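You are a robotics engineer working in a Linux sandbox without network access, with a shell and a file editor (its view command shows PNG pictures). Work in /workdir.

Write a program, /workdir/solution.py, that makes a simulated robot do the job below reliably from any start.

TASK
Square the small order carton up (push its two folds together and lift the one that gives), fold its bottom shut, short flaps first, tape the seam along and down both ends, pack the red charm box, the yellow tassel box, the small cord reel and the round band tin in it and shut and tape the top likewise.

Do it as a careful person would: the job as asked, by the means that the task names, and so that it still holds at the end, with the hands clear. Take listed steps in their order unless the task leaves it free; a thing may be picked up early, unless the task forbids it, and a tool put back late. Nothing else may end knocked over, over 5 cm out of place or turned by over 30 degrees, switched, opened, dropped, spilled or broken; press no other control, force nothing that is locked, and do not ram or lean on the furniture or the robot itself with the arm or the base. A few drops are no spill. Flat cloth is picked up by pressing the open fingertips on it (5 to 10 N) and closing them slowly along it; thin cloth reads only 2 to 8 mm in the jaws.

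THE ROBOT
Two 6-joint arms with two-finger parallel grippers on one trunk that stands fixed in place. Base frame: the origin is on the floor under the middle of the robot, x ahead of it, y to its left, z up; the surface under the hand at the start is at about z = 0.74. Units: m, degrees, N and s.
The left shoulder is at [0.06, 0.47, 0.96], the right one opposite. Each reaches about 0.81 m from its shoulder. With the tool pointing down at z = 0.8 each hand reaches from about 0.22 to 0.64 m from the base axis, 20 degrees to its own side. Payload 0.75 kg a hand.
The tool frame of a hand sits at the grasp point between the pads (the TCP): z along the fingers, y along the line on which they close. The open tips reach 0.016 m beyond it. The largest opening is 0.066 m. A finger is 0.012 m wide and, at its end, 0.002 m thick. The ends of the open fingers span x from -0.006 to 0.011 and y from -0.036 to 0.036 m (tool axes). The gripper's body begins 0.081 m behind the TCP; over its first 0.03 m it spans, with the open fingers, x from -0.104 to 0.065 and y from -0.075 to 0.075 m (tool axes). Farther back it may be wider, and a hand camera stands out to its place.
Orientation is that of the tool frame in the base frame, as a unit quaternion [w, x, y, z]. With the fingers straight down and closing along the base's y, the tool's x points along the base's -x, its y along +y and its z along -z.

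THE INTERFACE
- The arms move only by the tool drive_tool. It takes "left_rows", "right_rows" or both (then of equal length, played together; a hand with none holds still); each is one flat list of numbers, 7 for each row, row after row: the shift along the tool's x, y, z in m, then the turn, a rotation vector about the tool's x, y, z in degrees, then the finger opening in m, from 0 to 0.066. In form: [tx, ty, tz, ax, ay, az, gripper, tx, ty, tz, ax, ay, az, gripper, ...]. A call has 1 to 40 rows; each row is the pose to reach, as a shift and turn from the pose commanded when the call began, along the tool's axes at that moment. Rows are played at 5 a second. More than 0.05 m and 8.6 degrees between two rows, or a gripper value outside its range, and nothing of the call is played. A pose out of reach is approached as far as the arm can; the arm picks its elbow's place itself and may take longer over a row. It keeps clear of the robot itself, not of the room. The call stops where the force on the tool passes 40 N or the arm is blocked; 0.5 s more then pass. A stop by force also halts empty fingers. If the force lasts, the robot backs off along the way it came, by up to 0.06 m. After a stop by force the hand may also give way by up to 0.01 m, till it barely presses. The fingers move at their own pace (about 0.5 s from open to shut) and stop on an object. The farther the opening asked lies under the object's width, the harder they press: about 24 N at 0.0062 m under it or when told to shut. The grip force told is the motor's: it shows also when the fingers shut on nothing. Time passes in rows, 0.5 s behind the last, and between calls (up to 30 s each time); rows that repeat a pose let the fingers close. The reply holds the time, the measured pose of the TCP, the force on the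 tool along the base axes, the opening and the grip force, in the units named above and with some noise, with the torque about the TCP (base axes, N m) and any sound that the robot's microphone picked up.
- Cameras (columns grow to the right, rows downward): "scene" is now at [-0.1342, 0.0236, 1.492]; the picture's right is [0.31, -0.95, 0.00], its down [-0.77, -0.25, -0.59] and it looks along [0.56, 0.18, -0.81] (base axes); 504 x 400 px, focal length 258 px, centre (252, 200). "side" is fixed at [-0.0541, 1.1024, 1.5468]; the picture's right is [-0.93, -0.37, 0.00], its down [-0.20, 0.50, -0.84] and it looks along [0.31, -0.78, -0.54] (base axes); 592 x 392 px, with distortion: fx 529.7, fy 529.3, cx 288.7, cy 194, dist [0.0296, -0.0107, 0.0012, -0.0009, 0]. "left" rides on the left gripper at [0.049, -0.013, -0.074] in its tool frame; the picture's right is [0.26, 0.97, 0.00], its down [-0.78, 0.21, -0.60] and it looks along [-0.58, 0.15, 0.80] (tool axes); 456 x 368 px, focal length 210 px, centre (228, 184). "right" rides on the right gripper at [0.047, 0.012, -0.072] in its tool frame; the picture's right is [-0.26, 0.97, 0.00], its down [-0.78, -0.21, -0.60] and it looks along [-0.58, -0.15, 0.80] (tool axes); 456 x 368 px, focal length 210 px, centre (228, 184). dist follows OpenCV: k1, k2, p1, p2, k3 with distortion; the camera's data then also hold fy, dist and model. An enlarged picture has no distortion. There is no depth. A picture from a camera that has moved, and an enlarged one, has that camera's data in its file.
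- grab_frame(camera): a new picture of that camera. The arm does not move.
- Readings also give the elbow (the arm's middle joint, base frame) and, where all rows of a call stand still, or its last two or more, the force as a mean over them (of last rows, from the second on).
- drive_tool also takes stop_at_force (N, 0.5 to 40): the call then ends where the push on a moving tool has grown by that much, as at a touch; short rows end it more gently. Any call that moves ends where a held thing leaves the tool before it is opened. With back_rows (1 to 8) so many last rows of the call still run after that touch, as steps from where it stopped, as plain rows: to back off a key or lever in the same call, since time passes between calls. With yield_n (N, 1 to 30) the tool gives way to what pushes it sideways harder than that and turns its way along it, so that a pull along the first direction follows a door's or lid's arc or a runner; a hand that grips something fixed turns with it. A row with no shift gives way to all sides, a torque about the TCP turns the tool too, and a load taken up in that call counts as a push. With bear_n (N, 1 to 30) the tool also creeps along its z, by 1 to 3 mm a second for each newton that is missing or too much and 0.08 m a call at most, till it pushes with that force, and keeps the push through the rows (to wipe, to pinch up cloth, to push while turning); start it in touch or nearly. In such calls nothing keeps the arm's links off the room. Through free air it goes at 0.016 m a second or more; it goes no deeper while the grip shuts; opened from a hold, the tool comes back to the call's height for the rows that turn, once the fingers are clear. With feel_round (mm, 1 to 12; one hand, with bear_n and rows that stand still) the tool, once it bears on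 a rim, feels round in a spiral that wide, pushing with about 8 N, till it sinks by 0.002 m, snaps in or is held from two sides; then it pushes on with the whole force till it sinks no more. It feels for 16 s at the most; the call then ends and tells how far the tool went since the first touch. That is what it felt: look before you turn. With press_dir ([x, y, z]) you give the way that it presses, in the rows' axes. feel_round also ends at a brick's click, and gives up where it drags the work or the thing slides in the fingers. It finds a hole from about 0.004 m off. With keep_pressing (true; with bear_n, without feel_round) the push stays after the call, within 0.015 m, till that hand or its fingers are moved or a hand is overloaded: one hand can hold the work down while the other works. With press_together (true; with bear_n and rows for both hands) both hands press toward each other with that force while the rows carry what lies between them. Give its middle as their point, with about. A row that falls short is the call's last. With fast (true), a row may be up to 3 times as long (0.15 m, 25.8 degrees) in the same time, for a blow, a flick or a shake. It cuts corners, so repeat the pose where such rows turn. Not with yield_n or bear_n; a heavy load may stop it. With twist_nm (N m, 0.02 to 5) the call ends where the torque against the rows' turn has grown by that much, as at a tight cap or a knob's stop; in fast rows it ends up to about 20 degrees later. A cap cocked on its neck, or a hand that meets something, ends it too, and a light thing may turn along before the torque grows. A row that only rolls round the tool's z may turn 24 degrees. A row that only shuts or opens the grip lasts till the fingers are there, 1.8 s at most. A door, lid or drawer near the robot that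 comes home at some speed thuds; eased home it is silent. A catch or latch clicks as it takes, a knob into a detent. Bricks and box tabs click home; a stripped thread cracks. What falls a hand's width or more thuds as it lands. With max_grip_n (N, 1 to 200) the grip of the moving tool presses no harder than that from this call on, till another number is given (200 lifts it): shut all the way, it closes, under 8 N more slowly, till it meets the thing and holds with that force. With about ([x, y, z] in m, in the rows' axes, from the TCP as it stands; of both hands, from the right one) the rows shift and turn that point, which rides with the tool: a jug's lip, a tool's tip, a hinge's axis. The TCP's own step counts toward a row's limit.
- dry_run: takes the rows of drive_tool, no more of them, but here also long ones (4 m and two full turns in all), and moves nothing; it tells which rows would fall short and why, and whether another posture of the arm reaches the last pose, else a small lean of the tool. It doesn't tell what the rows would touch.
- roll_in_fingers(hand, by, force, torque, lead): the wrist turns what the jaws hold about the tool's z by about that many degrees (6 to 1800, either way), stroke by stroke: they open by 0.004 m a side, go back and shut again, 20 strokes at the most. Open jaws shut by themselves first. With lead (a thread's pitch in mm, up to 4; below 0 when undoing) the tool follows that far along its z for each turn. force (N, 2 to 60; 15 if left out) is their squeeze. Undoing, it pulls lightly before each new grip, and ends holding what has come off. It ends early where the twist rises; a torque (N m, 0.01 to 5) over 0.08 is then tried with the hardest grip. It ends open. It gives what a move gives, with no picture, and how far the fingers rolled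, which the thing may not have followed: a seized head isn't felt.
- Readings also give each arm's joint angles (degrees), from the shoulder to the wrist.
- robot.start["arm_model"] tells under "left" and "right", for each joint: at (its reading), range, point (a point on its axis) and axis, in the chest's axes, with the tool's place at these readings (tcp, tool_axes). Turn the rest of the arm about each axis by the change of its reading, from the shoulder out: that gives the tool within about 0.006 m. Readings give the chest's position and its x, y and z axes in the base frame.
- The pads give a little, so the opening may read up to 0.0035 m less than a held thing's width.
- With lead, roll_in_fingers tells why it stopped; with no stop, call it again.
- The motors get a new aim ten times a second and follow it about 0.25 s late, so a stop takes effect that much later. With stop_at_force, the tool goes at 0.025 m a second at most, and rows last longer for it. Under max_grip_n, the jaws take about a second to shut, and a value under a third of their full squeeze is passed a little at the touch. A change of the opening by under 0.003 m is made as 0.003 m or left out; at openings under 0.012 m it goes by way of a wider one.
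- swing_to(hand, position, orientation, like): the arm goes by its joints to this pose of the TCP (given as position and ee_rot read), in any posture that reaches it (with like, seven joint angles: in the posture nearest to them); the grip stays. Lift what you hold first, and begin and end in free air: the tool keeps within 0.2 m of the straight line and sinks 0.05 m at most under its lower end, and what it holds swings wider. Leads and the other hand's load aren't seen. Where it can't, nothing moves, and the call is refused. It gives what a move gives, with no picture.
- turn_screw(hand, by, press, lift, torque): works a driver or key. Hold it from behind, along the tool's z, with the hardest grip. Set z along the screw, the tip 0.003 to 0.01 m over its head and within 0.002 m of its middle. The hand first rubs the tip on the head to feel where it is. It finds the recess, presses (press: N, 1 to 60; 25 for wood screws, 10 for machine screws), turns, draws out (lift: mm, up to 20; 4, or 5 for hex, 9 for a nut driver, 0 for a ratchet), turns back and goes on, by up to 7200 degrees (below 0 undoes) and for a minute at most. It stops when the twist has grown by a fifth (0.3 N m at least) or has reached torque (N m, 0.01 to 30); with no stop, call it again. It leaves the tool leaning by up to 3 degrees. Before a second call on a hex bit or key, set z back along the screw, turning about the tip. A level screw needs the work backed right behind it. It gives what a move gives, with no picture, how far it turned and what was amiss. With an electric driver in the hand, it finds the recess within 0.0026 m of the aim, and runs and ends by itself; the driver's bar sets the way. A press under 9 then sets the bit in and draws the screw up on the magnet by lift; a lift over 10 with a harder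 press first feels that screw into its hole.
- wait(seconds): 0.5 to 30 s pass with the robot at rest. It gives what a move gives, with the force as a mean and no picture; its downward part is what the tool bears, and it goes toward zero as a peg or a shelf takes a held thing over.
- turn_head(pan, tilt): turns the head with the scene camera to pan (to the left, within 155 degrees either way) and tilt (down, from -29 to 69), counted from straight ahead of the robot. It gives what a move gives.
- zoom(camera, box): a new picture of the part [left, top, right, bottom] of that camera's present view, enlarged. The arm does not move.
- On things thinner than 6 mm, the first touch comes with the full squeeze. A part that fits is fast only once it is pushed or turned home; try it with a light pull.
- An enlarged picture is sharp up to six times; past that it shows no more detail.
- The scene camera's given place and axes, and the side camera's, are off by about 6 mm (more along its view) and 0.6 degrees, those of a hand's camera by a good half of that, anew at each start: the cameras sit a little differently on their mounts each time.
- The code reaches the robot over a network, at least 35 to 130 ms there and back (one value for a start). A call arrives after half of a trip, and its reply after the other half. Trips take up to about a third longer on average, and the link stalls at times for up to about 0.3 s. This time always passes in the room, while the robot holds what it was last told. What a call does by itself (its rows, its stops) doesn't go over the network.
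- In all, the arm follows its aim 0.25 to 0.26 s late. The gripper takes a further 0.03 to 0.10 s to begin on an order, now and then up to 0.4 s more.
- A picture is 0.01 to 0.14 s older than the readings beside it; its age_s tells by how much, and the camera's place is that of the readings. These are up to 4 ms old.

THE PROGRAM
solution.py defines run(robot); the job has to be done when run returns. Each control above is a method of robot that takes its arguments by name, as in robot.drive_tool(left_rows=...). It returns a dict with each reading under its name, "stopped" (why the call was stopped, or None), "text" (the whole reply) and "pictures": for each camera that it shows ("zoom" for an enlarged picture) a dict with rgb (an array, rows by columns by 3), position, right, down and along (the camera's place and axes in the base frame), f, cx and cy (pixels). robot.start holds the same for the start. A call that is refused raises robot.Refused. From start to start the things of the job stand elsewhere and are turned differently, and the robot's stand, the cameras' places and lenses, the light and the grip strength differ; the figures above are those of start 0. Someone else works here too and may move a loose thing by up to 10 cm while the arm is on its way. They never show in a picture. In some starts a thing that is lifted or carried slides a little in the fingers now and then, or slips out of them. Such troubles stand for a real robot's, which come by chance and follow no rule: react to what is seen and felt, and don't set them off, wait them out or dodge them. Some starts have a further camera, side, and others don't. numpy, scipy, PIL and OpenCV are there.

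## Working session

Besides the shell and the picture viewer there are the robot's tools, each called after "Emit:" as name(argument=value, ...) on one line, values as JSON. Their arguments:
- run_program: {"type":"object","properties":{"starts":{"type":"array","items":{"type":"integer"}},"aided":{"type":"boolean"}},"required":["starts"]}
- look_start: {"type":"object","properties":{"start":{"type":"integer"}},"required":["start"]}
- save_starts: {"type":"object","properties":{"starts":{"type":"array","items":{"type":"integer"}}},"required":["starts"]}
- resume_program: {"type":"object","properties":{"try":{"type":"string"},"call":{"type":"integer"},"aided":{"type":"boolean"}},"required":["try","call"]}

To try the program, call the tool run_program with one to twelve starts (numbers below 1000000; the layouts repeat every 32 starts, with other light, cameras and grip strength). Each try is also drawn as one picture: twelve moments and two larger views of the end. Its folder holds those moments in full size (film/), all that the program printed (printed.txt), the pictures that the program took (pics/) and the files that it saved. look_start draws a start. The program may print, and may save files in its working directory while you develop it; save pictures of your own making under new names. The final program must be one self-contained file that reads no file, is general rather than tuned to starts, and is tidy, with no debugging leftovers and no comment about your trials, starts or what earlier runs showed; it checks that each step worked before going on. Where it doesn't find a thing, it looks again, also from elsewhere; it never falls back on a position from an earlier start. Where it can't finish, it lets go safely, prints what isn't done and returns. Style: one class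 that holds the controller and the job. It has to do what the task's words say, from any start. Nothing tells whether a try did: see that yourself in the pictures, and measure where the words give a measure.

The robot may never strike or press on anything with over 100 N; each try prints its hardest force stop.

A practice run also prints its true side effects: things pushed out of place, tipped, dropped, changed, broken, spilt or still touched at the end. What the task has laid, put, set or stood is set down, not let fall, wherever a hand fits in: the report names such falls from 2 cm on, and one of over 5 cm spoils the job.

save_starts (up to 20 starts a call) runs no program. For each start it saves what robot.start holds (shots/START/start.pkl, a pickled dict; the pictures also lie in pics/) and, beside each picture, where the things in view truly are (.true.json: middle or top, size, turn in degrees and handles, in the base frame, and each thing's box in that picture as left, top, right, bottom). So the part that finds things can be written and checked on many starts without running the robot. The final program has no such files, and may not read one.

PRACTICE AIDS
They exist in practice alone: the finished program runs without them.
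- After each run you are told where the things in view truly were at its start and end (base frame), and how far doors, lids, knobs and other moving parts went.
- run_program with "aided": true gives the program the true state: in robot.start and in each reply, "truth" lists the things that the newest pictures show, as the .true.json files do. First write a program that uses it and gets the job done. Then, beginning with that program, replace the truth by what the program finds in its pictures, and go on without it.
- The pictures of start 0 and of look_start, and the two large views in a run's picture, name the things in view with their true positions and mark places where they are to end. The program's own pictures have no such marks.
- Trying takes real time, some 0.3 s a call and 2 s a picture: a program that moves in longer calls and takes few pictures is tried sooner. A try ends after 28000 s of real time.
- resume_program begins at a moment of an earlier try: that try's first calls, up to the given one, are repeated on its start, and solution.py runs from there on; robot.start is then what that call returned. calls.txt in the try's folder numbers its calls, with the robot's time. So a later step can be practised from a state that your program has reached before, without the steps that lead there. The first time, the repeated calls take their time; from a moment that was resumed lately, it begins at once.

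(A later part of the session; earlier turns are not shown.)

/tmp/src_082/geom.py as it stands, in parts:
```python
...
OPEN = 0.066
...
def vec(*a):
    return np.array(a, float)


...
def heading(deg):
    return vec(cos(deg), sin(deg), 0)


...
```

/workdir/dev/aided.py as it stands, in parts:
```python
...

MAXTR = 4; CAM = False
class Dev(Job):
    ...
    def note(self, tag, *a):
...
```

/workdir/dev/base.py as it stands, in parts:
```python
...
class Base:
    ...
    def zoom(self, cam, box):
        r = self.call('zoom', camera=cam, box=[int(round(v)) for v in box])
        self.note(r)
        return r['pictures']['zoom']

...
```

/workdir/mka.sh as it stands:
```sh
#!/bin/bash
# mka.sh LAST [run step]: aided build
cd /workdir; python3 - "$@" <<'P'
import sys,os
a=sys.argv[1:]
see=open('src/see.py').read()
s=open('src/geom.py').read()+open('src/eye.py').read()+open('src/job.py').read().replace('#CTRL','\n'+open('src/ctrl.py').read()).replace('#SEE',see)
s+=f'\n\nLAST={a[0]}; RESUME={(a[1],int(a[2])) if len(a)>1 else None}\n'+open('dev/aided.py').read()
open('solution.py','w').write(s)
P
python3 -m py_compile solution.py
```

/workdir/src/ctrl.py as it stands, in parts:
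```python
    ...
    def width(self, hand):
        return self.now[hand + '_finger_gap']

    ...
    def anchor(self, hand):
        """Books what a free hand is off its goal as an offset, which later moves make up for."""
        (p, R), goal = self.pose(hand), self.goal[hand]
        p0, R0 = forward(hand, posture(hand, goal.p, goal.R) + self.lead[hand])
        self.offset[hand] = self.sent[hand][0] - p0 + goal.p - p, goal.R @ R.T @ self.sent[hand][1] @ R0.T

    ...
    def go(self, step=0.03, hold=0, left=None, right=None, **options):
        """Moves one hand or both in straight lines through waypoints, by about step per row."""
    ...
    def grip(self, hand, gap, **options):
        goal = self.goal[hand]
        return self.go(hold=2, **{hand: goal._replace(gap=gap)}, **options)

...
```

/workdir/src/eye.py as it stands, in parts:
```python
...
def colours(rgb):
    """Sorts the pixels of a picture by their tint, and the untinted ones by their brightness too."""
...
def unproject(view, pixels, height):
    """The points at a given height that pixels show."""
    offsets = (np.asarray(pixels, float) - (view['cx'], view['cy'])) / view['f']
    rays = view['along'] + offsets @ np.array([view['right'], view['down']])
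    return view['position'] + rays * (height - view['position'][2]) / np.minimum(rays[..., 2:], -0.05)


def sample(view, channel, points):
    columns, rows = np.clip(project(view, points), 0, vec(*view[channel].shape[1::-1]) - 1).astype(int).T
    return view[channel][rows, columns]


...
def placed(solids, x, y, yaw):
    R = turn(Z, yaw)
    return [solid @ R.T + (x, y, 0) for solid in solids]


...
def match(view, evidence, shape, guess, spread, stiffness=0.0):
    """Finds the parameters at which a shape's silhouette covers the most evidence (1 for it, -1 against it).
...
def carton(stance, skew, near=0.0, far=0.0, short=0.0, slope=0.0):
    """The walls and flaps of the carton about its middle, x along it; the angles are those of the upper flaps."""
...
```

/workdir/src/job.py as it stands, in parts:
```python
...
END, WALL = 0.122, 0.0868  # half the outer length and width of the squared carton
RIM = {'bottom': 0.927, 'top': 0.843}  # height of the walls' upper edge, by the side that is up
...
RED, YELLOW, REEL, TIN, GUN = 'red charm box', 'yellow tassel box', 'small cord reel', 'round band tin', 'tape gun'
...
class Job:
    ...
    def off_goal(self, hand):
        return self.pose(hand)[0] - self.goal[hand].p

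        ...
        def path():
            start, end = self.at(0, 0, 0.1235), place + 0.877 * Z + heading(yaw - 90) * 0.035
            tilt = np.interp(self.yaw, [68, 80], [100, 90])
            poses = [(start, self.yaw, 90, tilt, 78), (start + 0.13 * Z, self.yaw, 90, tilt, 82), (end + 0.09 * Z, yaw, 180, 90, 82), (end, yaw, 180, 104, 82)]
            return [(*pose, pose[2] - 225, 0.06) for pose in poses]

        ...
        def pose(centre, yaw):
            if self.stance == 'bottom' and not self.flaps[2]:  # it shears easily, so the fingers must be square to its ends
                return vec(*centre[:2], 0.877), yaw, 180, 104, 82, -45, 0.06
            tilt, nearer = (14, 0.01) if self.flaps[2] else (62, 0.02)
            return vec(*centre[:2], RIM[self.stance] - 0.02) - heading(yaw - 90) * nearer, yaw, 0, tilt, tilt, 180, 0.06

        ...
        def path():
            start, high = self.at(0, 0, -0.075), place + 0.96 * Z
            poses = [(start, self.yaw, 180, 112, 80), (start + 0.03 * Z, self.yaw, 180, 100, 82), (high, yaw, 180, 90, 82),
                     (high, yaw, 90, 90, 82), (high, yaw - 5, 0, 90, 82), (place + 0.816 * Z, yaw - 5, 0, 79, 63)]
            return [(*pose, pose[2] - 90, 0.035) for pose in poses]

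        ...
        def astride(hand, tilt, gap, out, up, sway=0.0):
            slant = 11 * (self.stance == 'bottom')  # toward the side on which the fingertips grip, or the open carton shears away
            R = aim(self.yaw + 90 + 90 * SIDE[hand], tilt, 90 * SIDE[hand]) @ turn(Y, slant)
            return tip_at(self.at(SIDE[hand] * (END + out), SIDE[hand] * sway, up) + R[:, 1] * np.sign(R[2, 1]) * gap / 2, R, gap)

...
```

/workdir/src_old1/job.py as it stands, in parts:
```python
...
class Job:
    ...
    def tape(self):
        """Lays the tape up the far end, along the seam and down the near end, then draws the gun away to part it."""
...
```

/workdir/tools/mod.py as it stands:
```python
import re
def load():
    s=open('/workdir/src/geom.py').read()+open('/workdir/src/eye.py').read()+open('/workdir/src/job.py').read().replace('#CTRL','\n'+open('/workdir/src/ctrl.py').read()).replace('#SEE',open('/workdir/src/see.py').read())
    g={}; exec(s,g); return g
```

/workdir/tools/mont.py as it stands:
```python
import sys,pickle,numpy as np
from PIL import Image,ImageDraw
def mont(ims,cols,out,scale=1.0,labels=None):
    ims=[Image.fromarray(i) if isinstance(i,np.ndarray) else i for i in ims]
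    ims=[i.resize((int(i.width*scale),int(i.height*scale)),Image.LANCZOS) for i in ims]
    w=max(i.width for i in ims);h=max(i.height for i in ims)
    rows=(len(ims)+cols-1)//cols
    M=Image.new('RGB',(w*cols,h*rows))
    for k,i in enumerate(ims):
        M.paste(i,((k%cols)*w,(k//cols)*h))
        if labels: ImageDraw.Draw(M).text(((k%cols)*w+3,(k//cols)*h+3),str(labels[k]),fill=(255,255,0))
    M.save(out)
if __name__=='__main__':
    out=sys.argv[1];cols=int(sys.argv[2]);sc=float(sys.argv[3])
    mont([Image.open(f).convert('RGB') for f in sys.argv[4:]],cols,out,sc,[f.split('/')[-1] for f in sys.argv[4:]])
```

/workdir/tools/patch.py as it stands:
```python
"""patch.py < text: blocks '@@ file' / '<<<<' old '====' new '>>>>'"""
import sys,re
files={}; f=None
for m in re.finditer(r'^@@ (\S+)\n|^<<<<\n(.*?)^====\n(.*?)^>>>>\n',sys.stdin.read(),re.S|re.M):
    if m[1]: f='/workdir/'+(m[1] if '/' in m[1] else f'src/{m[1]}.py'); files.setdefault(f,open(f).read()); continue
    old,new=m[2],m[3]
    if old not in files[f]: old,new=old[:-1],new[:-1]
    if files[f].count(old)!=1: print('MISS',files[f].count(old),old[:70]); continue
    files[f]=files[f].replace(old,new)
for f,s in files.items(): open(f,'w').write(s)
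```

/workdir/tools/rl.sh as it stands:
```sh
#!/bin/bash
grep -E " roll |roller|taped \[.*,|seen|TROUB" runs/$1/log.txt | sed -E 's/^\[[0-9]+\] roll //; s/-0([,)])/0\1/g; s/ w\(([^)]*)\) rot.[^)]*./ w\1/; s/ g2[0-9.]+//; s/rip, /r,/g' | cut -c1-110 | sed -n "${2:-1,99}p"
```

View /workdir/view/a.png

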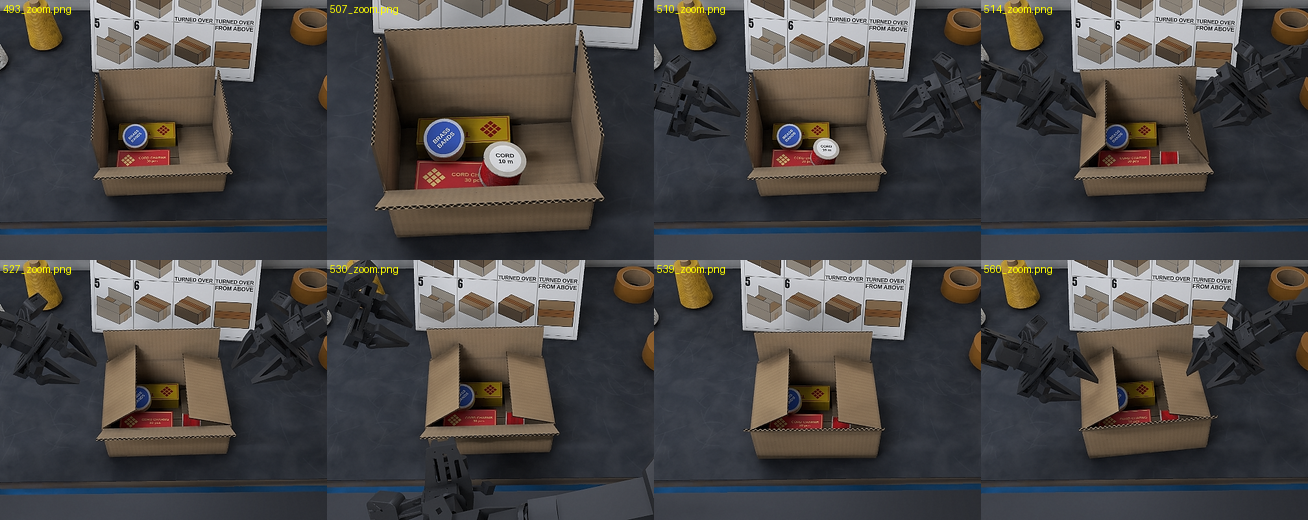

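```bash
cd /workdir && python3 tools/patch.py <<'P'
@@ job
<<<<
RED: (0.03, -0.028, 0, -8), TIN: (0.06, 0.016, 0.035, 14), REEL: (0.0, -0.028, 0.036, 0)}
====
RED: (0.016, -0.028, 0, -8), TIN: (0.06, 0.018, 0.035, 14), REEL: (0.002, -0.028, 0.036, 0)}
>>>>
<<<<
            p, R = self.pose(hand)
            if not self.held[hand] and self.width(hand) > self.gap[hand] + 0.006:
                self.grip(hand, OPEN)
====
            p, R = self.pose(hand)
            if not self.held[hand]:
                self.offset[hand] = np.zeros(3), np.eye(3)
                if self.width(hand) > self.gap[hand] + 0.006:
                    self.grip(hand, OPEN)
>>>>
<<<<
            for gap in (0.045, 0.045, 0.02, 0.02, 0.02, 0.02):
                done = self.go(step=0.008, hold=4, **{hand: astride(hand, 28, gap, 0.003, -0.05) for hand in free})
                high = [hand for hand in free if self.off_goal(hand)[2] > 0.007]
                if done and not high and max(map(self.width, free)) < 0.025:
                    break
                for hand in high:
                    self.anchor(hand)
====
            urged = []
            for gap in (0.045, 0.045, 0.02, 0.02, 0.02, 0.02):
                done = self.go(step=0.008, hold=4, **{hand: astride(hand, 28, gap, 0.003, -0.05) for hand in free})
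                high = [hand for hand in free if self.off_goal(hand)[2] > 0.007 and urged.count(hand) < 2]
                if done and not high and max(map(self.width, free)) < 0.025:
                    break
                for hand in high:
                    self.anchor(hand)
                urged += high
>>>>
P
sed -i 's/^MAXTR = 4/MAXTR = 2/' dev/aided.py; ./mka.sh 8
```

```text
(no output)
```

Emit:
run_program(starts=[125], aided=true)

```text
start 125: the program ran to its end; ended at 751 s after 529 calls; force stops 0; side effects: none; picture: runs/097_start125/film.png
truly, at the start (base frame, m): small order carton middle [0.482, 0.035, 0.742], turned -90.0 degrees; red charm box middle [0.362, 0.211, 0.758], turned 143.0 degrees; small order carton inside top [0.437, 0.035, 0.828], turned -90.0 degrees; yellow tassel box middle [0.606, 0.255, 0.756], turned -60.0 degrees; small cord reel middle [0.352, -0.301, 0.759], turned -29.0 degrees; round band tin middle [0.509, -0.313, 0.755], turned 100.0 degrees; small order carton back bottom flap middle [0.388, -0.135, 0.752], turned to 0.0 degrees (shut 90.0, open 0.0); small order carton back wall middle [0.482, -0.135, 0.752], turned to 178.0 degrees (shut 90.0, open 0.0); small order carton left bottom flap middle [0.392, 0.07, 0.749], turned to 0.0 degrees (shut 90.0, open 0.0); small order carton back top flap middle [0.576, -0.135, 0.752], turned to 0.0 degrees (shut 90.0, open 0.0); small order carton front bottom flap middle [0.388, 0.035, 0.742], turned to 0.0 degrees (shut 90.0, open 0.0); small order carton left wall middle [0.482, 0.07, 0.749], turned to 2.0 degrees (shut 90.0, open 0.0); small order carton front top flap middle [0.576, 0.035, 0.742], turned to 0.0 degrees (shut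 90.0, open 0.0); small order carton left top flap middle [0.572, 0.07, 0.749], turned to 0.0 degrees (shut 90.0, open 0.0); red tape gun middle [0.511, -0.438, 0.769], turned 5.0 degrees
truly, at the end (base frame, m): small order carton middle [0.326, -0.184, 0.876], turned -35.0 degrees; red charm box middle [0.34, 0.24, 0.758], turned 142.0 degrees; small order carton inside top [0.376, -0.113, 0.921], turned -35.0 degrees; yellow tassel box middle [0.606, 0.255, 0.756], turned -60.0 degrees; small cord reel middle [0.325, -0.337, 0.759], turned -32.0 degrees; round band tin middle [0.548, -0.306, 0.755], turned 99.0 degrees; small order carton front bottom flap middle [0.351, -0.149, 0.927], turned to 89.9 degrees (shut 90.0, open 0.0); small order carton right bottom flap middle [0.444, -0.159, 0.921], turned to 92.9 degrees (shut 90.0, open 0.0); small order carton right wall middle [0.478, -0.185, 0.876], turned to 87.7 degrees (shut 90.0, open 0.0); small order carton back bottom flap middle [0.407, -0.081, 0.927], turned to 90.4 degrees (shut 90.0, open 0.0); small order carton left bottom flap middle [0.314, -0.07, 0.918], turned to 96.6 degrees (shut 90.0, open 0.0); small order carton front top flap middle [0.327, -0.183, 0.783], turned to 1.6 degrees (shut 90.0, open 0.0); red tape gun middle [0.517, -0.429, 0.769], turned 11.0 degrees; small order carton right top flap middle [0.478, -0.185, 0.787], turned to 0.0 degrees (shut 90.0, open 0.0); small order carton left wall middle [0.28, -0.044, 0.876], turned to 87.7 degrees (shut 90.0, open 0.0); small order carton back wall middle [0.432, -0.046, 0.876], turned to 92.3 degrees (shut 90.0, open 0.0)
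truly, parts that move: small order carton back bottom flap turns from 90 (shut) to 0 (open) degrees: 0 at the start, -3.3 to 90.4 on the way, 90.4 at the end; small order carton back wall turns from 90 (shut) to 0 (open) degrees: 178 at the start, 45 to 178 on the way, 92.3 at the end; small order carton left bottom flap turns from 90 (shut) to 0 (open) degrees: 0 at the start, 0 to 158.6 on the way, 96.6 at the end; small order carton back top flap turns from 90 (shut) to 0 (open) degrees: 0 at the start, -2.7 to 3.8 on the way, -0.4 at the end; small order carton front bottom flap turns from 90 (shut) to 0 (open) degrees: 0 at the start, -1.9 to 90.6 on the way, 89.9 at the end; small order carton left wall turns from 90 (shut) to 0 (open) degrees: 2 at the start, 2 to 135 on the way, 87.7 at the end; small order carton front top flap turns from 90 (shut) to 0 (open) degrees: 0 at the start, -1.9 to 3.9 on the way, 1.6 at the end; small order carton left top flap turns from 90 (shut) to 0 (open) degrees: 0 at the start, 0 to 0 on the way, -0 at the end
Trying again to tape the bottom, because the tape does not cover the seam and the near end.
```

```bash
cd /workdir && grep -E " roll |taped \[.*,|seen|roller|TROUB" runs/097_start125/log.txt | sed -E 's/^\[[0-9]+\] roll //; s/ rot.[^)]*.//; s/rip, /r,/g; s/ F\([^)]*\)//' | cut -c1-90 | head -64
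```

```text
   roller [-6,1,-15] [4,2,1] 0.07
   seen(-152,20,51) TRUE(-146,19,57) lean3 w(3,-4)
-152,0 read(-151,0,16) g21.9 TRUE(-146,0,24) lean-16 w(4,-0)
-150,-60 read(-149,-4,-44) g21.9 TRUE(-148,-5,-37) lean-30 w(2,-0)
-134,-60 read(-124,5,-55) g23.4 TRUE(-135,2,-59) lean-25 w(-0,1)
-124,-60 read(-123,5,-61) g23.4 TRUE(-138,1,-68) lean-25 w(-0,1)
-124,-49 read(-123,3,-54) g23.4 TRUE(-136,3,-60) lean-25 w(1,2)
-124,-38 read(-123,5,-43) g23.4 TRUE(-137,3,-49) lean-25 w(1,2)
-124,-27 read(-123,5,-32) g23.4 TRUE(-135,4,-37) lean-25 w(2,2) rip
-124,-17 read(-123,5,-20) g23.4 TRUE(-137,2,-26) lean-24 w(0,1) rip
-124,-6 read(-123,5,-5) g23.4 TRUE(-137,3,-11) lean-24 w(0,1) rip
-124,5 read(-122,5,7) g23.4 TRUE(-137,3,1) lean-24 w(0,1)
-124,16 read(-93,12,23) g22.1 TRUE(-95,12,26) lean-31 w(1,3) rip
-108,36 read(-110,7,31) g21.9 TRUE(-104,7,33) lean1 w(3,2)
-108,8 read(-108,1,14) g21.9 TRUE(-102,1,16) lean-2 w(4,1)
-25,8 read(-29,5,11) g21.9 TRUE(-21,6,14) lean-3 w(5,0) r,rip
132,8 read(130,8,-3) g21.9 TRUE(140,-5,-0) lean8 w(1,3) r,r,rip
155,-15 read(148,8,7) g21.9 TRUE(156,-3,-4) lean64 w(4,-4)
   roller [-2,-3,-0] [4,-3,3] 0.11
   seen(153,-5,-21) TRUE(164,-1,-26) lean63 w(3,-1)
150,-41 read(151,16,-34) g21.9 TRUE(159,6,-44) lean63 w(4,-1)
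134,-41 read(123,14,-27) g22.1 TRUE(135,4,-41) lean61 w(6,-2)
120,-41 read(114,17,-32) g23.4 TRUE(133,11,-56) lean57 w(4,-3) snap, rip
120,-30 read(114,16,-20) g23.4 TRUE(133,12,-43) lean57 w(5,-4)
120,-19 read(114,16,-9) g23.4 TRUE(135,12,-32) lean56 w(5,-4)
120,-8 read(114,17,1) g23.4 TRUE(134,12,-23) lean57 w(4,-3)
120,3 read(114,17,12) g23.4 TRUE(134,11,-12) lean57 w(5,-3)
120,15 read(110,15,27) g23.4 TRUE(128,9,4) lean58 w(4,-2)
120,26 read(104,16,37) g23.4 TRUE(122,11,14) lean58 w(5,-2)
120,37 read(104,16,49) g23.2 TRUE(122,11,26) lean58 w(5,-2)
120,48 read(104,16,59) g23.2 TRUE(122,11,36) lean58 w(5,-2)
120,59 read(105,17,71) g23.2 TRUE(123,12,48) lean58 w(5,-2)
120,70 read(103,17,84) g23.2 TRUE(121,13,61) lean59 w(5,-2) snap
150,70 read(157,16,82) g23.2 TRUE(177,10,58) lean56 w(3,-3)
150,-14 read(156,16,-6) g23.2 TRUE(176,11,-30) lean56 w(2,-3)
134,-14 read(115,16,-1) g23.4 TRUE(134,11,-25) lean58 w(5,-2) rip
112,-14 read(113,18,-9) g23.7 TRUE(135,12,-35) lean56 w(5,-4)
112,-24 read(112,18,-16) g23.7 TRUE(136,13,-44) lean55 w(5,-5) rip
112,-35 read(112,18,-24) g23.7 TRUE(135,12,-51) lean55 w(5,-5)
112,-45 read(112,17,-35) g23.7 TRUE(134,11,-62) lean55 w(6,-5)
112,-56 read(112,17,-46) g23.7 TRUE(134,11,-73) lean55 w(6,-5)
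112,-66 read(112,17,-58) g23.7 TRUE(134,11,-84) lean55 w(6,-5)
155,25 read(159,16,27) g23.7 TRUE(186,10,9) lean39 w(5,-1)
130,100 read(133,14,106) g23.0 TRUE(159,17,101) lean16 w(2,0) snap
   taped [43,42,41,40,39,35,31,25,18,10,2,44,43]
!TROUBLE the tape does not cover the seam and the near end
   roller [-3,-1,-14] [4,2,2] 0.06
   seen(-149,17,43) TRUE(-145,16,46) lean3 w(3,-3)
-152,0 read(-155,5,2) g21.9 TRUE(-151,5,7) lean-17 w(3,1)
-150,-58 read(-152,4,-58) g21.9 TRUE(-151,2,-54) lean-31 w(2,1)
-134,-58 read(-124,8,-50) g23.4 TRUE(-137,9,-59) lean-25 w(2,1)
-124,-58 read(-123,7,-59) g23.2 TRUE(-136,8,-67) lean-25 w(2,1)
-124,-47 read(-123,5,-48) g23.4 TRUE(-136,4,-57) lean-25 w(1,1)
-124,-37 read(-123,5,-38) g23.4 TRUE(-137,8,-48) lean-25 w(2,1) rip
-124,-26 read(-123,6,-25) g23.4 TRUE(-135,7,-32) lean-25 w(2,1) rip
-124,-15 read(-124,6,-13) g23.4 TRUE(-136,5,-20) lean-25 w(-0,0)
-124,-5 read(-123,5,-2) g23.4 TRUE(-137,5,-10) lean-24 w(0,-0) rip
-124,6 read(-119,8,16) g23.2 TRUE(-132,7,7) lean-26 w(1,0) rip
-124,17 read(-92,13,29) g22.2 TRUE(-96,16,27) lean-31 w(1,2)
-108,36 read(-111,5,32) g21.9 TRUE(-110,6,33) lean2 w(4,1)
-108,8 read(-105,6,12) g21.9 TRUE(-102,4,14) lean-2 w(2,1)
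-25,8 read(-25,10,11) g21.9 TRUE(-19,11,14) lean-2 w(5,0) r,rip
132,8 read(135,6,-6) g21.9 TRUE(145,0,-4) lean7 w(2,4) r,r,r,rip
155,-15 read(159,23,-2) g21.9 TRUE(166,17,-11) lean63 w(3,-4)
```

```bash
cd /workdir && grep -E "taped \[.*," runs/097_start125/log.txt; grep -B1 -E "taped \[.*,.*,.*," runs/097_start125/log.txt | grep -o "^\[[0-9]*\]"; python3 - <<'P'
import json,glob,re
# zoom pictures followed by a long gap = tape checks of the unaided run
import numpy as np
fs=sorted(glob.glob('/workdir/runs/096_start125/pics/*zoom.json'),key=lambda f:int(re.findall(r'(\d+)_zoom',f)[0]))
for f in fs:
    j=json.load(open(f)); n=int(re.findall(r'(\d+)_zoom',f)[0])
    if n>200: print(n,int(j['f']),end='; ')
P
```

```text
   taped [43,42,41,40,39,35,31,25,18,10,2,44,43]
   taped [43,42,41,40,39,36,32,26,18,10,46,43,43]
   taped [50,51]
[395]
[525]
203 740; 206 734; 220 582; 222 582; 224 581; 226 581; 228 585; 230 585; 233 585; 242 582; 244 588; 248 585; 252 585; 270 585; 273 582; 280 582; 284 585; 295 577; 299 577; 304 577; 309 1047; 332 581; 338 1115; 363 955; 399 579; 400 957; 401 579; 407 1047; 427 579; 433 1115; 460 947; 493 581; 494 957; 495 579; 500 1047; 520 579; 525 1115; 551 955; 587 578; 588 957; 589 579; 595 1047; 613 581; 617 1105; 642 947; 674 579; 675 955; 676 581; 682 1047; 705 581; 710 1115; 737 947; 774 581; 775 955; 776 581; 782 1047; 803 581; 808 1115; 833 957; 869 579; 870 957; 871 579; 876 1047; 896 579; 902 1116; 927 957; 957 581; 958 957; 964 579; 974 579; 980 577; 996 635; 999 627; 1008 627; 1010 1822; 1031 627; 1044 1038; 1045 1606; 1062 627; 1073 1038; 1074 2341; 1092 631; 1105 1038; 1106 2016; 1123 627; 1134 1038; 1137 627; 1141 627; 1152 627; 1155 628; 1161 628; 1164 628; 1175 627; 1178 631; 1183 631; 1186 631; 1197 627; 1203 1047; 1225 627; 1230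 1199; 1257 1038; 1295 627; 1296 1029; 1297 627; 1303 1047; 1326 627; 1330 1199; 1356 1038; 1396 627; 1397 1029; 1398 627; 1403 1047; 1423 627; 1428 1199; 1454 1047; 1490 627; 1491 1029; 1492 627; 1497 1047; 1514 627; 1519 1194; 1545 1038; 1576 627; 1577 1030; 1578 627; 1584 1047; 1608 628; 1615 1041; 1638 628; 1643 1199; 1668 1038; 1704 627; 1705 1030; 
```

```bash
cd /workdir && P=runs/096_start125/pics; python3 tools/mont.py view/a.png 3 0.85 $P/400_zoom.png $P/588_zoom.png $P/958_zoom.png $P/1296_zoom.png $P/1491_zoom.png $P/1705_zoom.png
```

```text
(no output)
```

View /workdir/view/a.png

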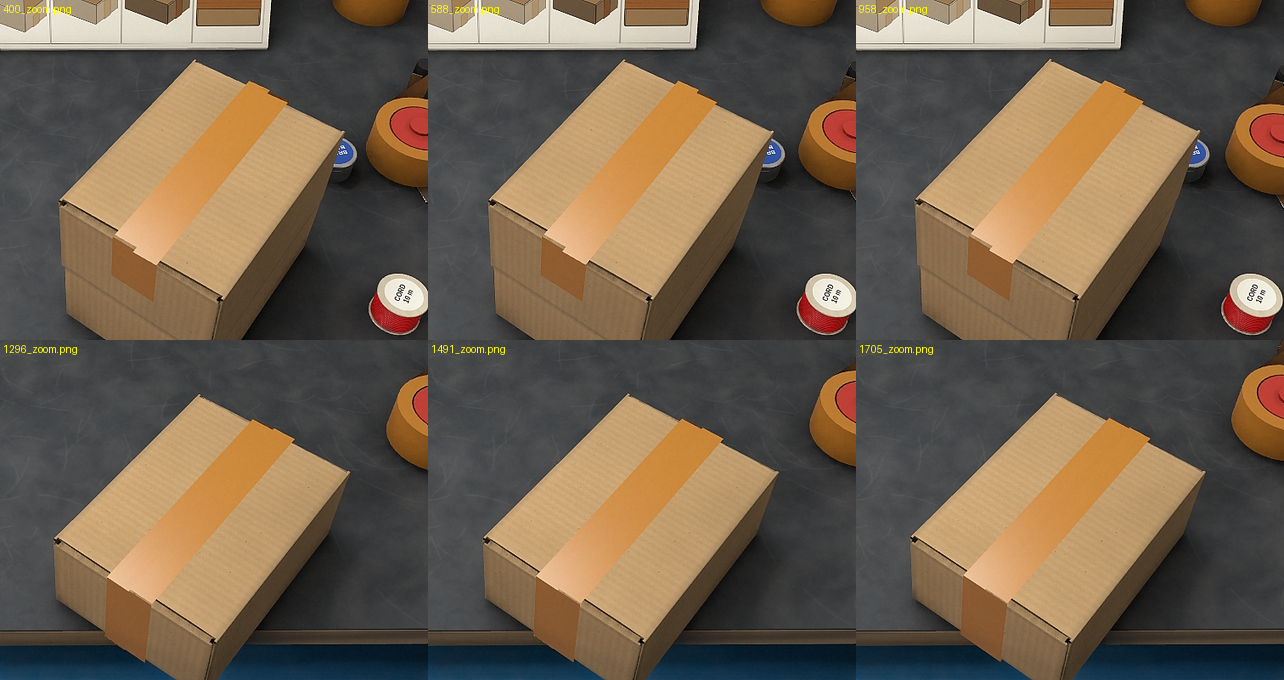

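```bash
cd /workdir && cat > tools/tapeck.py <<'P'
import sys,glob,json,re; sys.path.insert(0,'tools')
from mod import load; g=load(); globals().update(g)
from PIL import Image
from multiprocessing import Pool
import pickle,os
def job(f):
    j=json.load(open(f)); rgb=np.array(Image.open(f[:-4]+'png').convert('RGB'))
    v={k:np.asarray(j[k]) for k in ('position','right','down','along','f','cx','cy')}; v['rgb']=rgb; v.update(colours(rgb))
    stance='bottom' if j['f']<1000 else 'top'
    ev=(v['kraft']|v['orange'])-1.0*(v['grey']|v['blue'])
    mid=unproject(v,(252,200),RIM[stance])
    x,d=match(v,ev,lambda x,y,yaw:placed(carton(stance,90,90,90,92),x,y,yaw),(*mid[:2],143),(.01,.01,3),40)
    if d>.05 or abs(x[2]-143)>9: return None
    at=lambda a,n,up=0: vec(x[0],x[1],RIM[stance])+heading(x[2])*a+heading(x[2]-90)*n+Z*up
    pts=[at(a,0) for a in np.linspace(-.108,.108,10)]+[at(END,0,-d) for d in (.012,.025,.038)]
    v['log']=np.log(cv2.GaussianBlur(rgb.astype(np.float32),(0,0),.8)+4)
    steps=np.outer(np.linspace(-.06,.06,49),heading(x[2]-90))
    return f,np.array([sample(v,'log',p+steps) for p in pts]),np.array([~sample(v,'grey',p+steps)|sample(v,'white',p+steps) for p in pts])
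fs=[f for f in glob.glob('runs/09[1-9]_*/pics/*zoom.json') if (lambda F:953<F<960 or 1027<F<1032)(json.load(open(f))['f'])]
print(len(fs))
with Pool(8) as p: R=[r for r in p.map(job,fs) if r]
pickle.dump(R,open('/tmp/tape.pkl','wb')); print(len(R))
P
timeout 550 python3 tools/tapeck.py
```

```text
54
31
```

```bash
cd /workdir && python3 - <<'P'
import pickle,numpy as np
R=pickle.load(open('/tmp/tape.pkl','rb')); n=np.linspace(-.06,.06,49)
old=[];new=[]
for f,L,ok in R:
    for i,(l,k) in enumerate(zip(L,ok)):
        c=np.stack([l[:,0]-l[:,1],l[:,1]-l[:,2],l[:,1]],-1)
        if k.sum()<25: continue
        p=np.ptp(np.percentile(c[k&(abs(n)<=.055)],(25,80),axis=0),axis=0)
        o=max(p[0]/.045,p[2]/.12)
        d=np.median(c[k&(abs(n)<.013)],0)-np.mean([np.median(c[k&(s*n>.036)],0) for s in(1,-1)],0)
        old.append((o,*p,*d,i,f[5:17]))
old.sort()
for r in old[:9]+[r for r in old[9:] if r[0]<1.9]: print('%.1f  ptp %.3f %.3f %.3f   d %.3f %.3f %.3f  pt%d %s'%r)
P
```

```text
0.2  ptp 0.003 0.006 0.023   d -0.004 -0.004 0.025  pt9 092_start20/
0.3  ptp 0.005 0.010 0.034   d -0.005 -0.009 0.032  pt10 097_start125
0.3  ptp 0.016 0.018 0.021   d 0.016 0.017 -0.004  pt11 092_start14/
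0.4  ptp 0.016 0.018 0.023   d 0.015 0.014 -0.008  pt11 092_start14/
0.6  ptp 0.026 0.045 0.054   d 0.021 0.041 0.028  pt10 092_start14/
0.7  ptp 0.030 0.045 0.045   d 0.040 0.044 0.002  pt10 092_start14/
0.8  ptp 0.038 0.054 0.090   d 0.038 -0.052 0.092  pt9 096_start125
0.9  ptp 0.040 0.041 0.081   d 0.039 -0.046 0.084  pt9 096_start125
1.0  ptp 0.043 0.038 0.113   d 0.040 -0.045 0.104  pt9 096_start125
1.0  ptp 0.040 0.033 0.120   d 0.041 -0.032 0.108  pt9 096_start125
1.0  ptp 0.039 0.040 0.121   d 0.042 -0.047 0.104  pt9 096_start125
1.0  ptp 0.037 0.048 0.124   d 0.037 -0.047 0.108  pt9 096_start125
1.0  ptp 0.036 0.047 0.125   d 0.035 -0.045 0.111  pt9 096_start125
1.1  ptp 0.048 0.024 0.107   d 0.047 -0.025 0.094  pt9 096_start125
1.1  ptp 0.048 0.032 0.074   d 0.047 -0.042 0.074  pt9 096_start125
1.1  ptp 0.031 0.053 0.128   d 0.031 -0.054 0.114  pt9 097_start125
1.1  ptp 0.034 0.049 0.128   d 0.031 -0.050 0.116  pt9 097_start125
1.1  ptp 0.048 0.028 0.112   d 0.047 -0.034 0.096  pt9 096_start125
1.1  ptp 0.048 0.034 0.089   d 0.049 -0.046 0.085  pt9 096_start125
1.1  ptp 0.048 0.028 0.079   d 0.049 -0.034 0.079  pt9 096_start125
1.7  ptp 0.075 0.037 0.097   d 0.072 -0.045 0.096  pt9 096_start134
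1.7  ptp 0.076 0.023 0.047   d 0.076 0.024 0.045  pt8 096_start125
1.7  ptp 0.077 0.027 0.038   d 0.077 0.025 0.036  pt8 096_start125
1.8  ptp 0.080 0.043 0.045   d 0.081 0.034 0.033  pt8 096_start125
1.8  ptp 0.080 0.040 0.039   d 0.079 0.038 0.024  pt8 096_start125
1.8  ptp 0.080 0.037 0.047   d 0.079 0.037 0.051  pt8 097_start125
1.8  ptp 0.081 0.056 0.038   d 0.081 0.054 0.041  pt8 096_start125
1.8  ptp 0.081 0.039 0.031   d 0.081 0.039 0.031  pt8 097_start125
1.8  ptp 0.082 0.053 0.042   d 0.083 0.053 0.042  pt8 096_start125
1.8  ptp 0.082 0.031 0.045   d 0.082 0.029 0.035  pt8 096_start125
1.9  ptp 0.084 0.054 0.038   d 0.086 0.050 0.037  pt8 096_start125
1.9  ptp 0.084 0.057 0.030   d 0.084 0.057 0.031  pt8 096_start125
1.9  ptp 0.085 0.050 0.027   d 0.085 0.050 0.028  pt8 096_start125
```

```bash
cd /workdir && python3 - <<'P'
import pickle,numpy as np
R=pickle.load(open('/tmp/tape.pkl','rb')); n=np.linspace(-.06,.06,49)
for w in (.4,.5):
  old=[]
  for f,L,ok in R:
    for i,(l,k) in enumerate(zip(L,ok)):
        c=np.stack([l[:,0]-l[:,1],l[:,0]-l[:,1]+w*l[:,1]],-1)
        if k.sum()<25: continue
        p=np.ptp(np.percentile(c[k&(abs(n)<=.055)],(25,80),axis=0),axis=0)
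        old.append((p.max(),i,f[5:17]))
  old.sort(); print(w,' '.join('%.3f(%d,%s)'%(a,b,c[-3:]) for a,b,c in old[:14]))
P
```

```text
0.4 0.010(9,20/) 0.013(10,125) 0.016(11,14/) 0.019(11,14/) 0.026(10,14/) 0.030(10,14/) 0.070(9,125) 0.073(9,125) 0.073(9,125) 0.078(9,125) 0.078(9,125) 0.079(9,125) 0.080(9,125) 0.082(9,125)
0.5 0.012(9,20/) 0.016(11,14/) 0.016(10,125) 0.019(11,14/) 0.026(10,14/) 0.030(10,14/) 0.078(9,125) 0.081(9,125) 0.081(9,125) 0.086(9,125) 0.088(9,125) 0.092(9,125) 0.093(9,125) 0.093(8,125)
```

```bash
cd /workdir && python3 tools/patch.py <<'P'
@@ job
<<<<
            contrasts.append(len(card) > 20 and max(np.ptp(np.percentile(sample(view, channel, card), (25, 80))) / least
                                                    for channel, least in (('warmth', 0.045), ('light', 0.12))))
        self.note('taped', np.array(contrasts, float) * 10)
        return min(contrasts) > 1
====
            warmth, light = sample(view, 'warmth', card), sample(view, 'light', card)
            contrasts.append(len(card) > 20 and max(np.ptp(np.percentile(warmth + gleam * light, (25, 80))) for gleam in (0, 0.5)))
        self.note('taped', np.array(contrasts, float) * 200)
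        return min(contrasts) > 0.05
>>>>
<<<<
min(inward[-3:]) > 0.011:
====
min(inward[-3:]) > 0.0065:
>>>>
P
ls runs/096_start123/pics | grep zoom.png | head -9 | tr '\n' ' '; cp runs/096_start123/pics/$(ls runs/096_start123/pics | grep zoom.png | head -1) view/a.png; python3 -c "
import json;T=json.load(open('shots/27/pics/000_scene.true.json'))
T=T if isinstance(T,list) else T.get('things',T)
print([(t['name'],t.get('centre'),t.get('size')) for t in T if 'carton' not in t['name']])"
```

```text
006_zoom.png 009_zoom.png 012_zoom.png 015_zoom.png 018_zoom.png 021_zoom.png 022_zoom.png 023_zoom.png 024_zoom.png [('red charm box', [0.32, 0.327, 0.758], [0.11, 0.052, 0.036]), ('yellow tassel box', [0.478, 0.34, 0.756], [0.125, 0.045, 0.032]), ('small cord reel', [0.283, -0.311, 0.759], [0.054, 0.054, 0.038]), ('round band tin', [0.402, -0.325, 0.755], [0.054, 0.054, 0.03]), ('white yarn cone', [0.657, 0.45, 0.807], [0.09, 0.09, 0.135]), ('gold yarn cone', [0.747, 0.32, 0.807], [0.09, 0.09, 0.135])]
```

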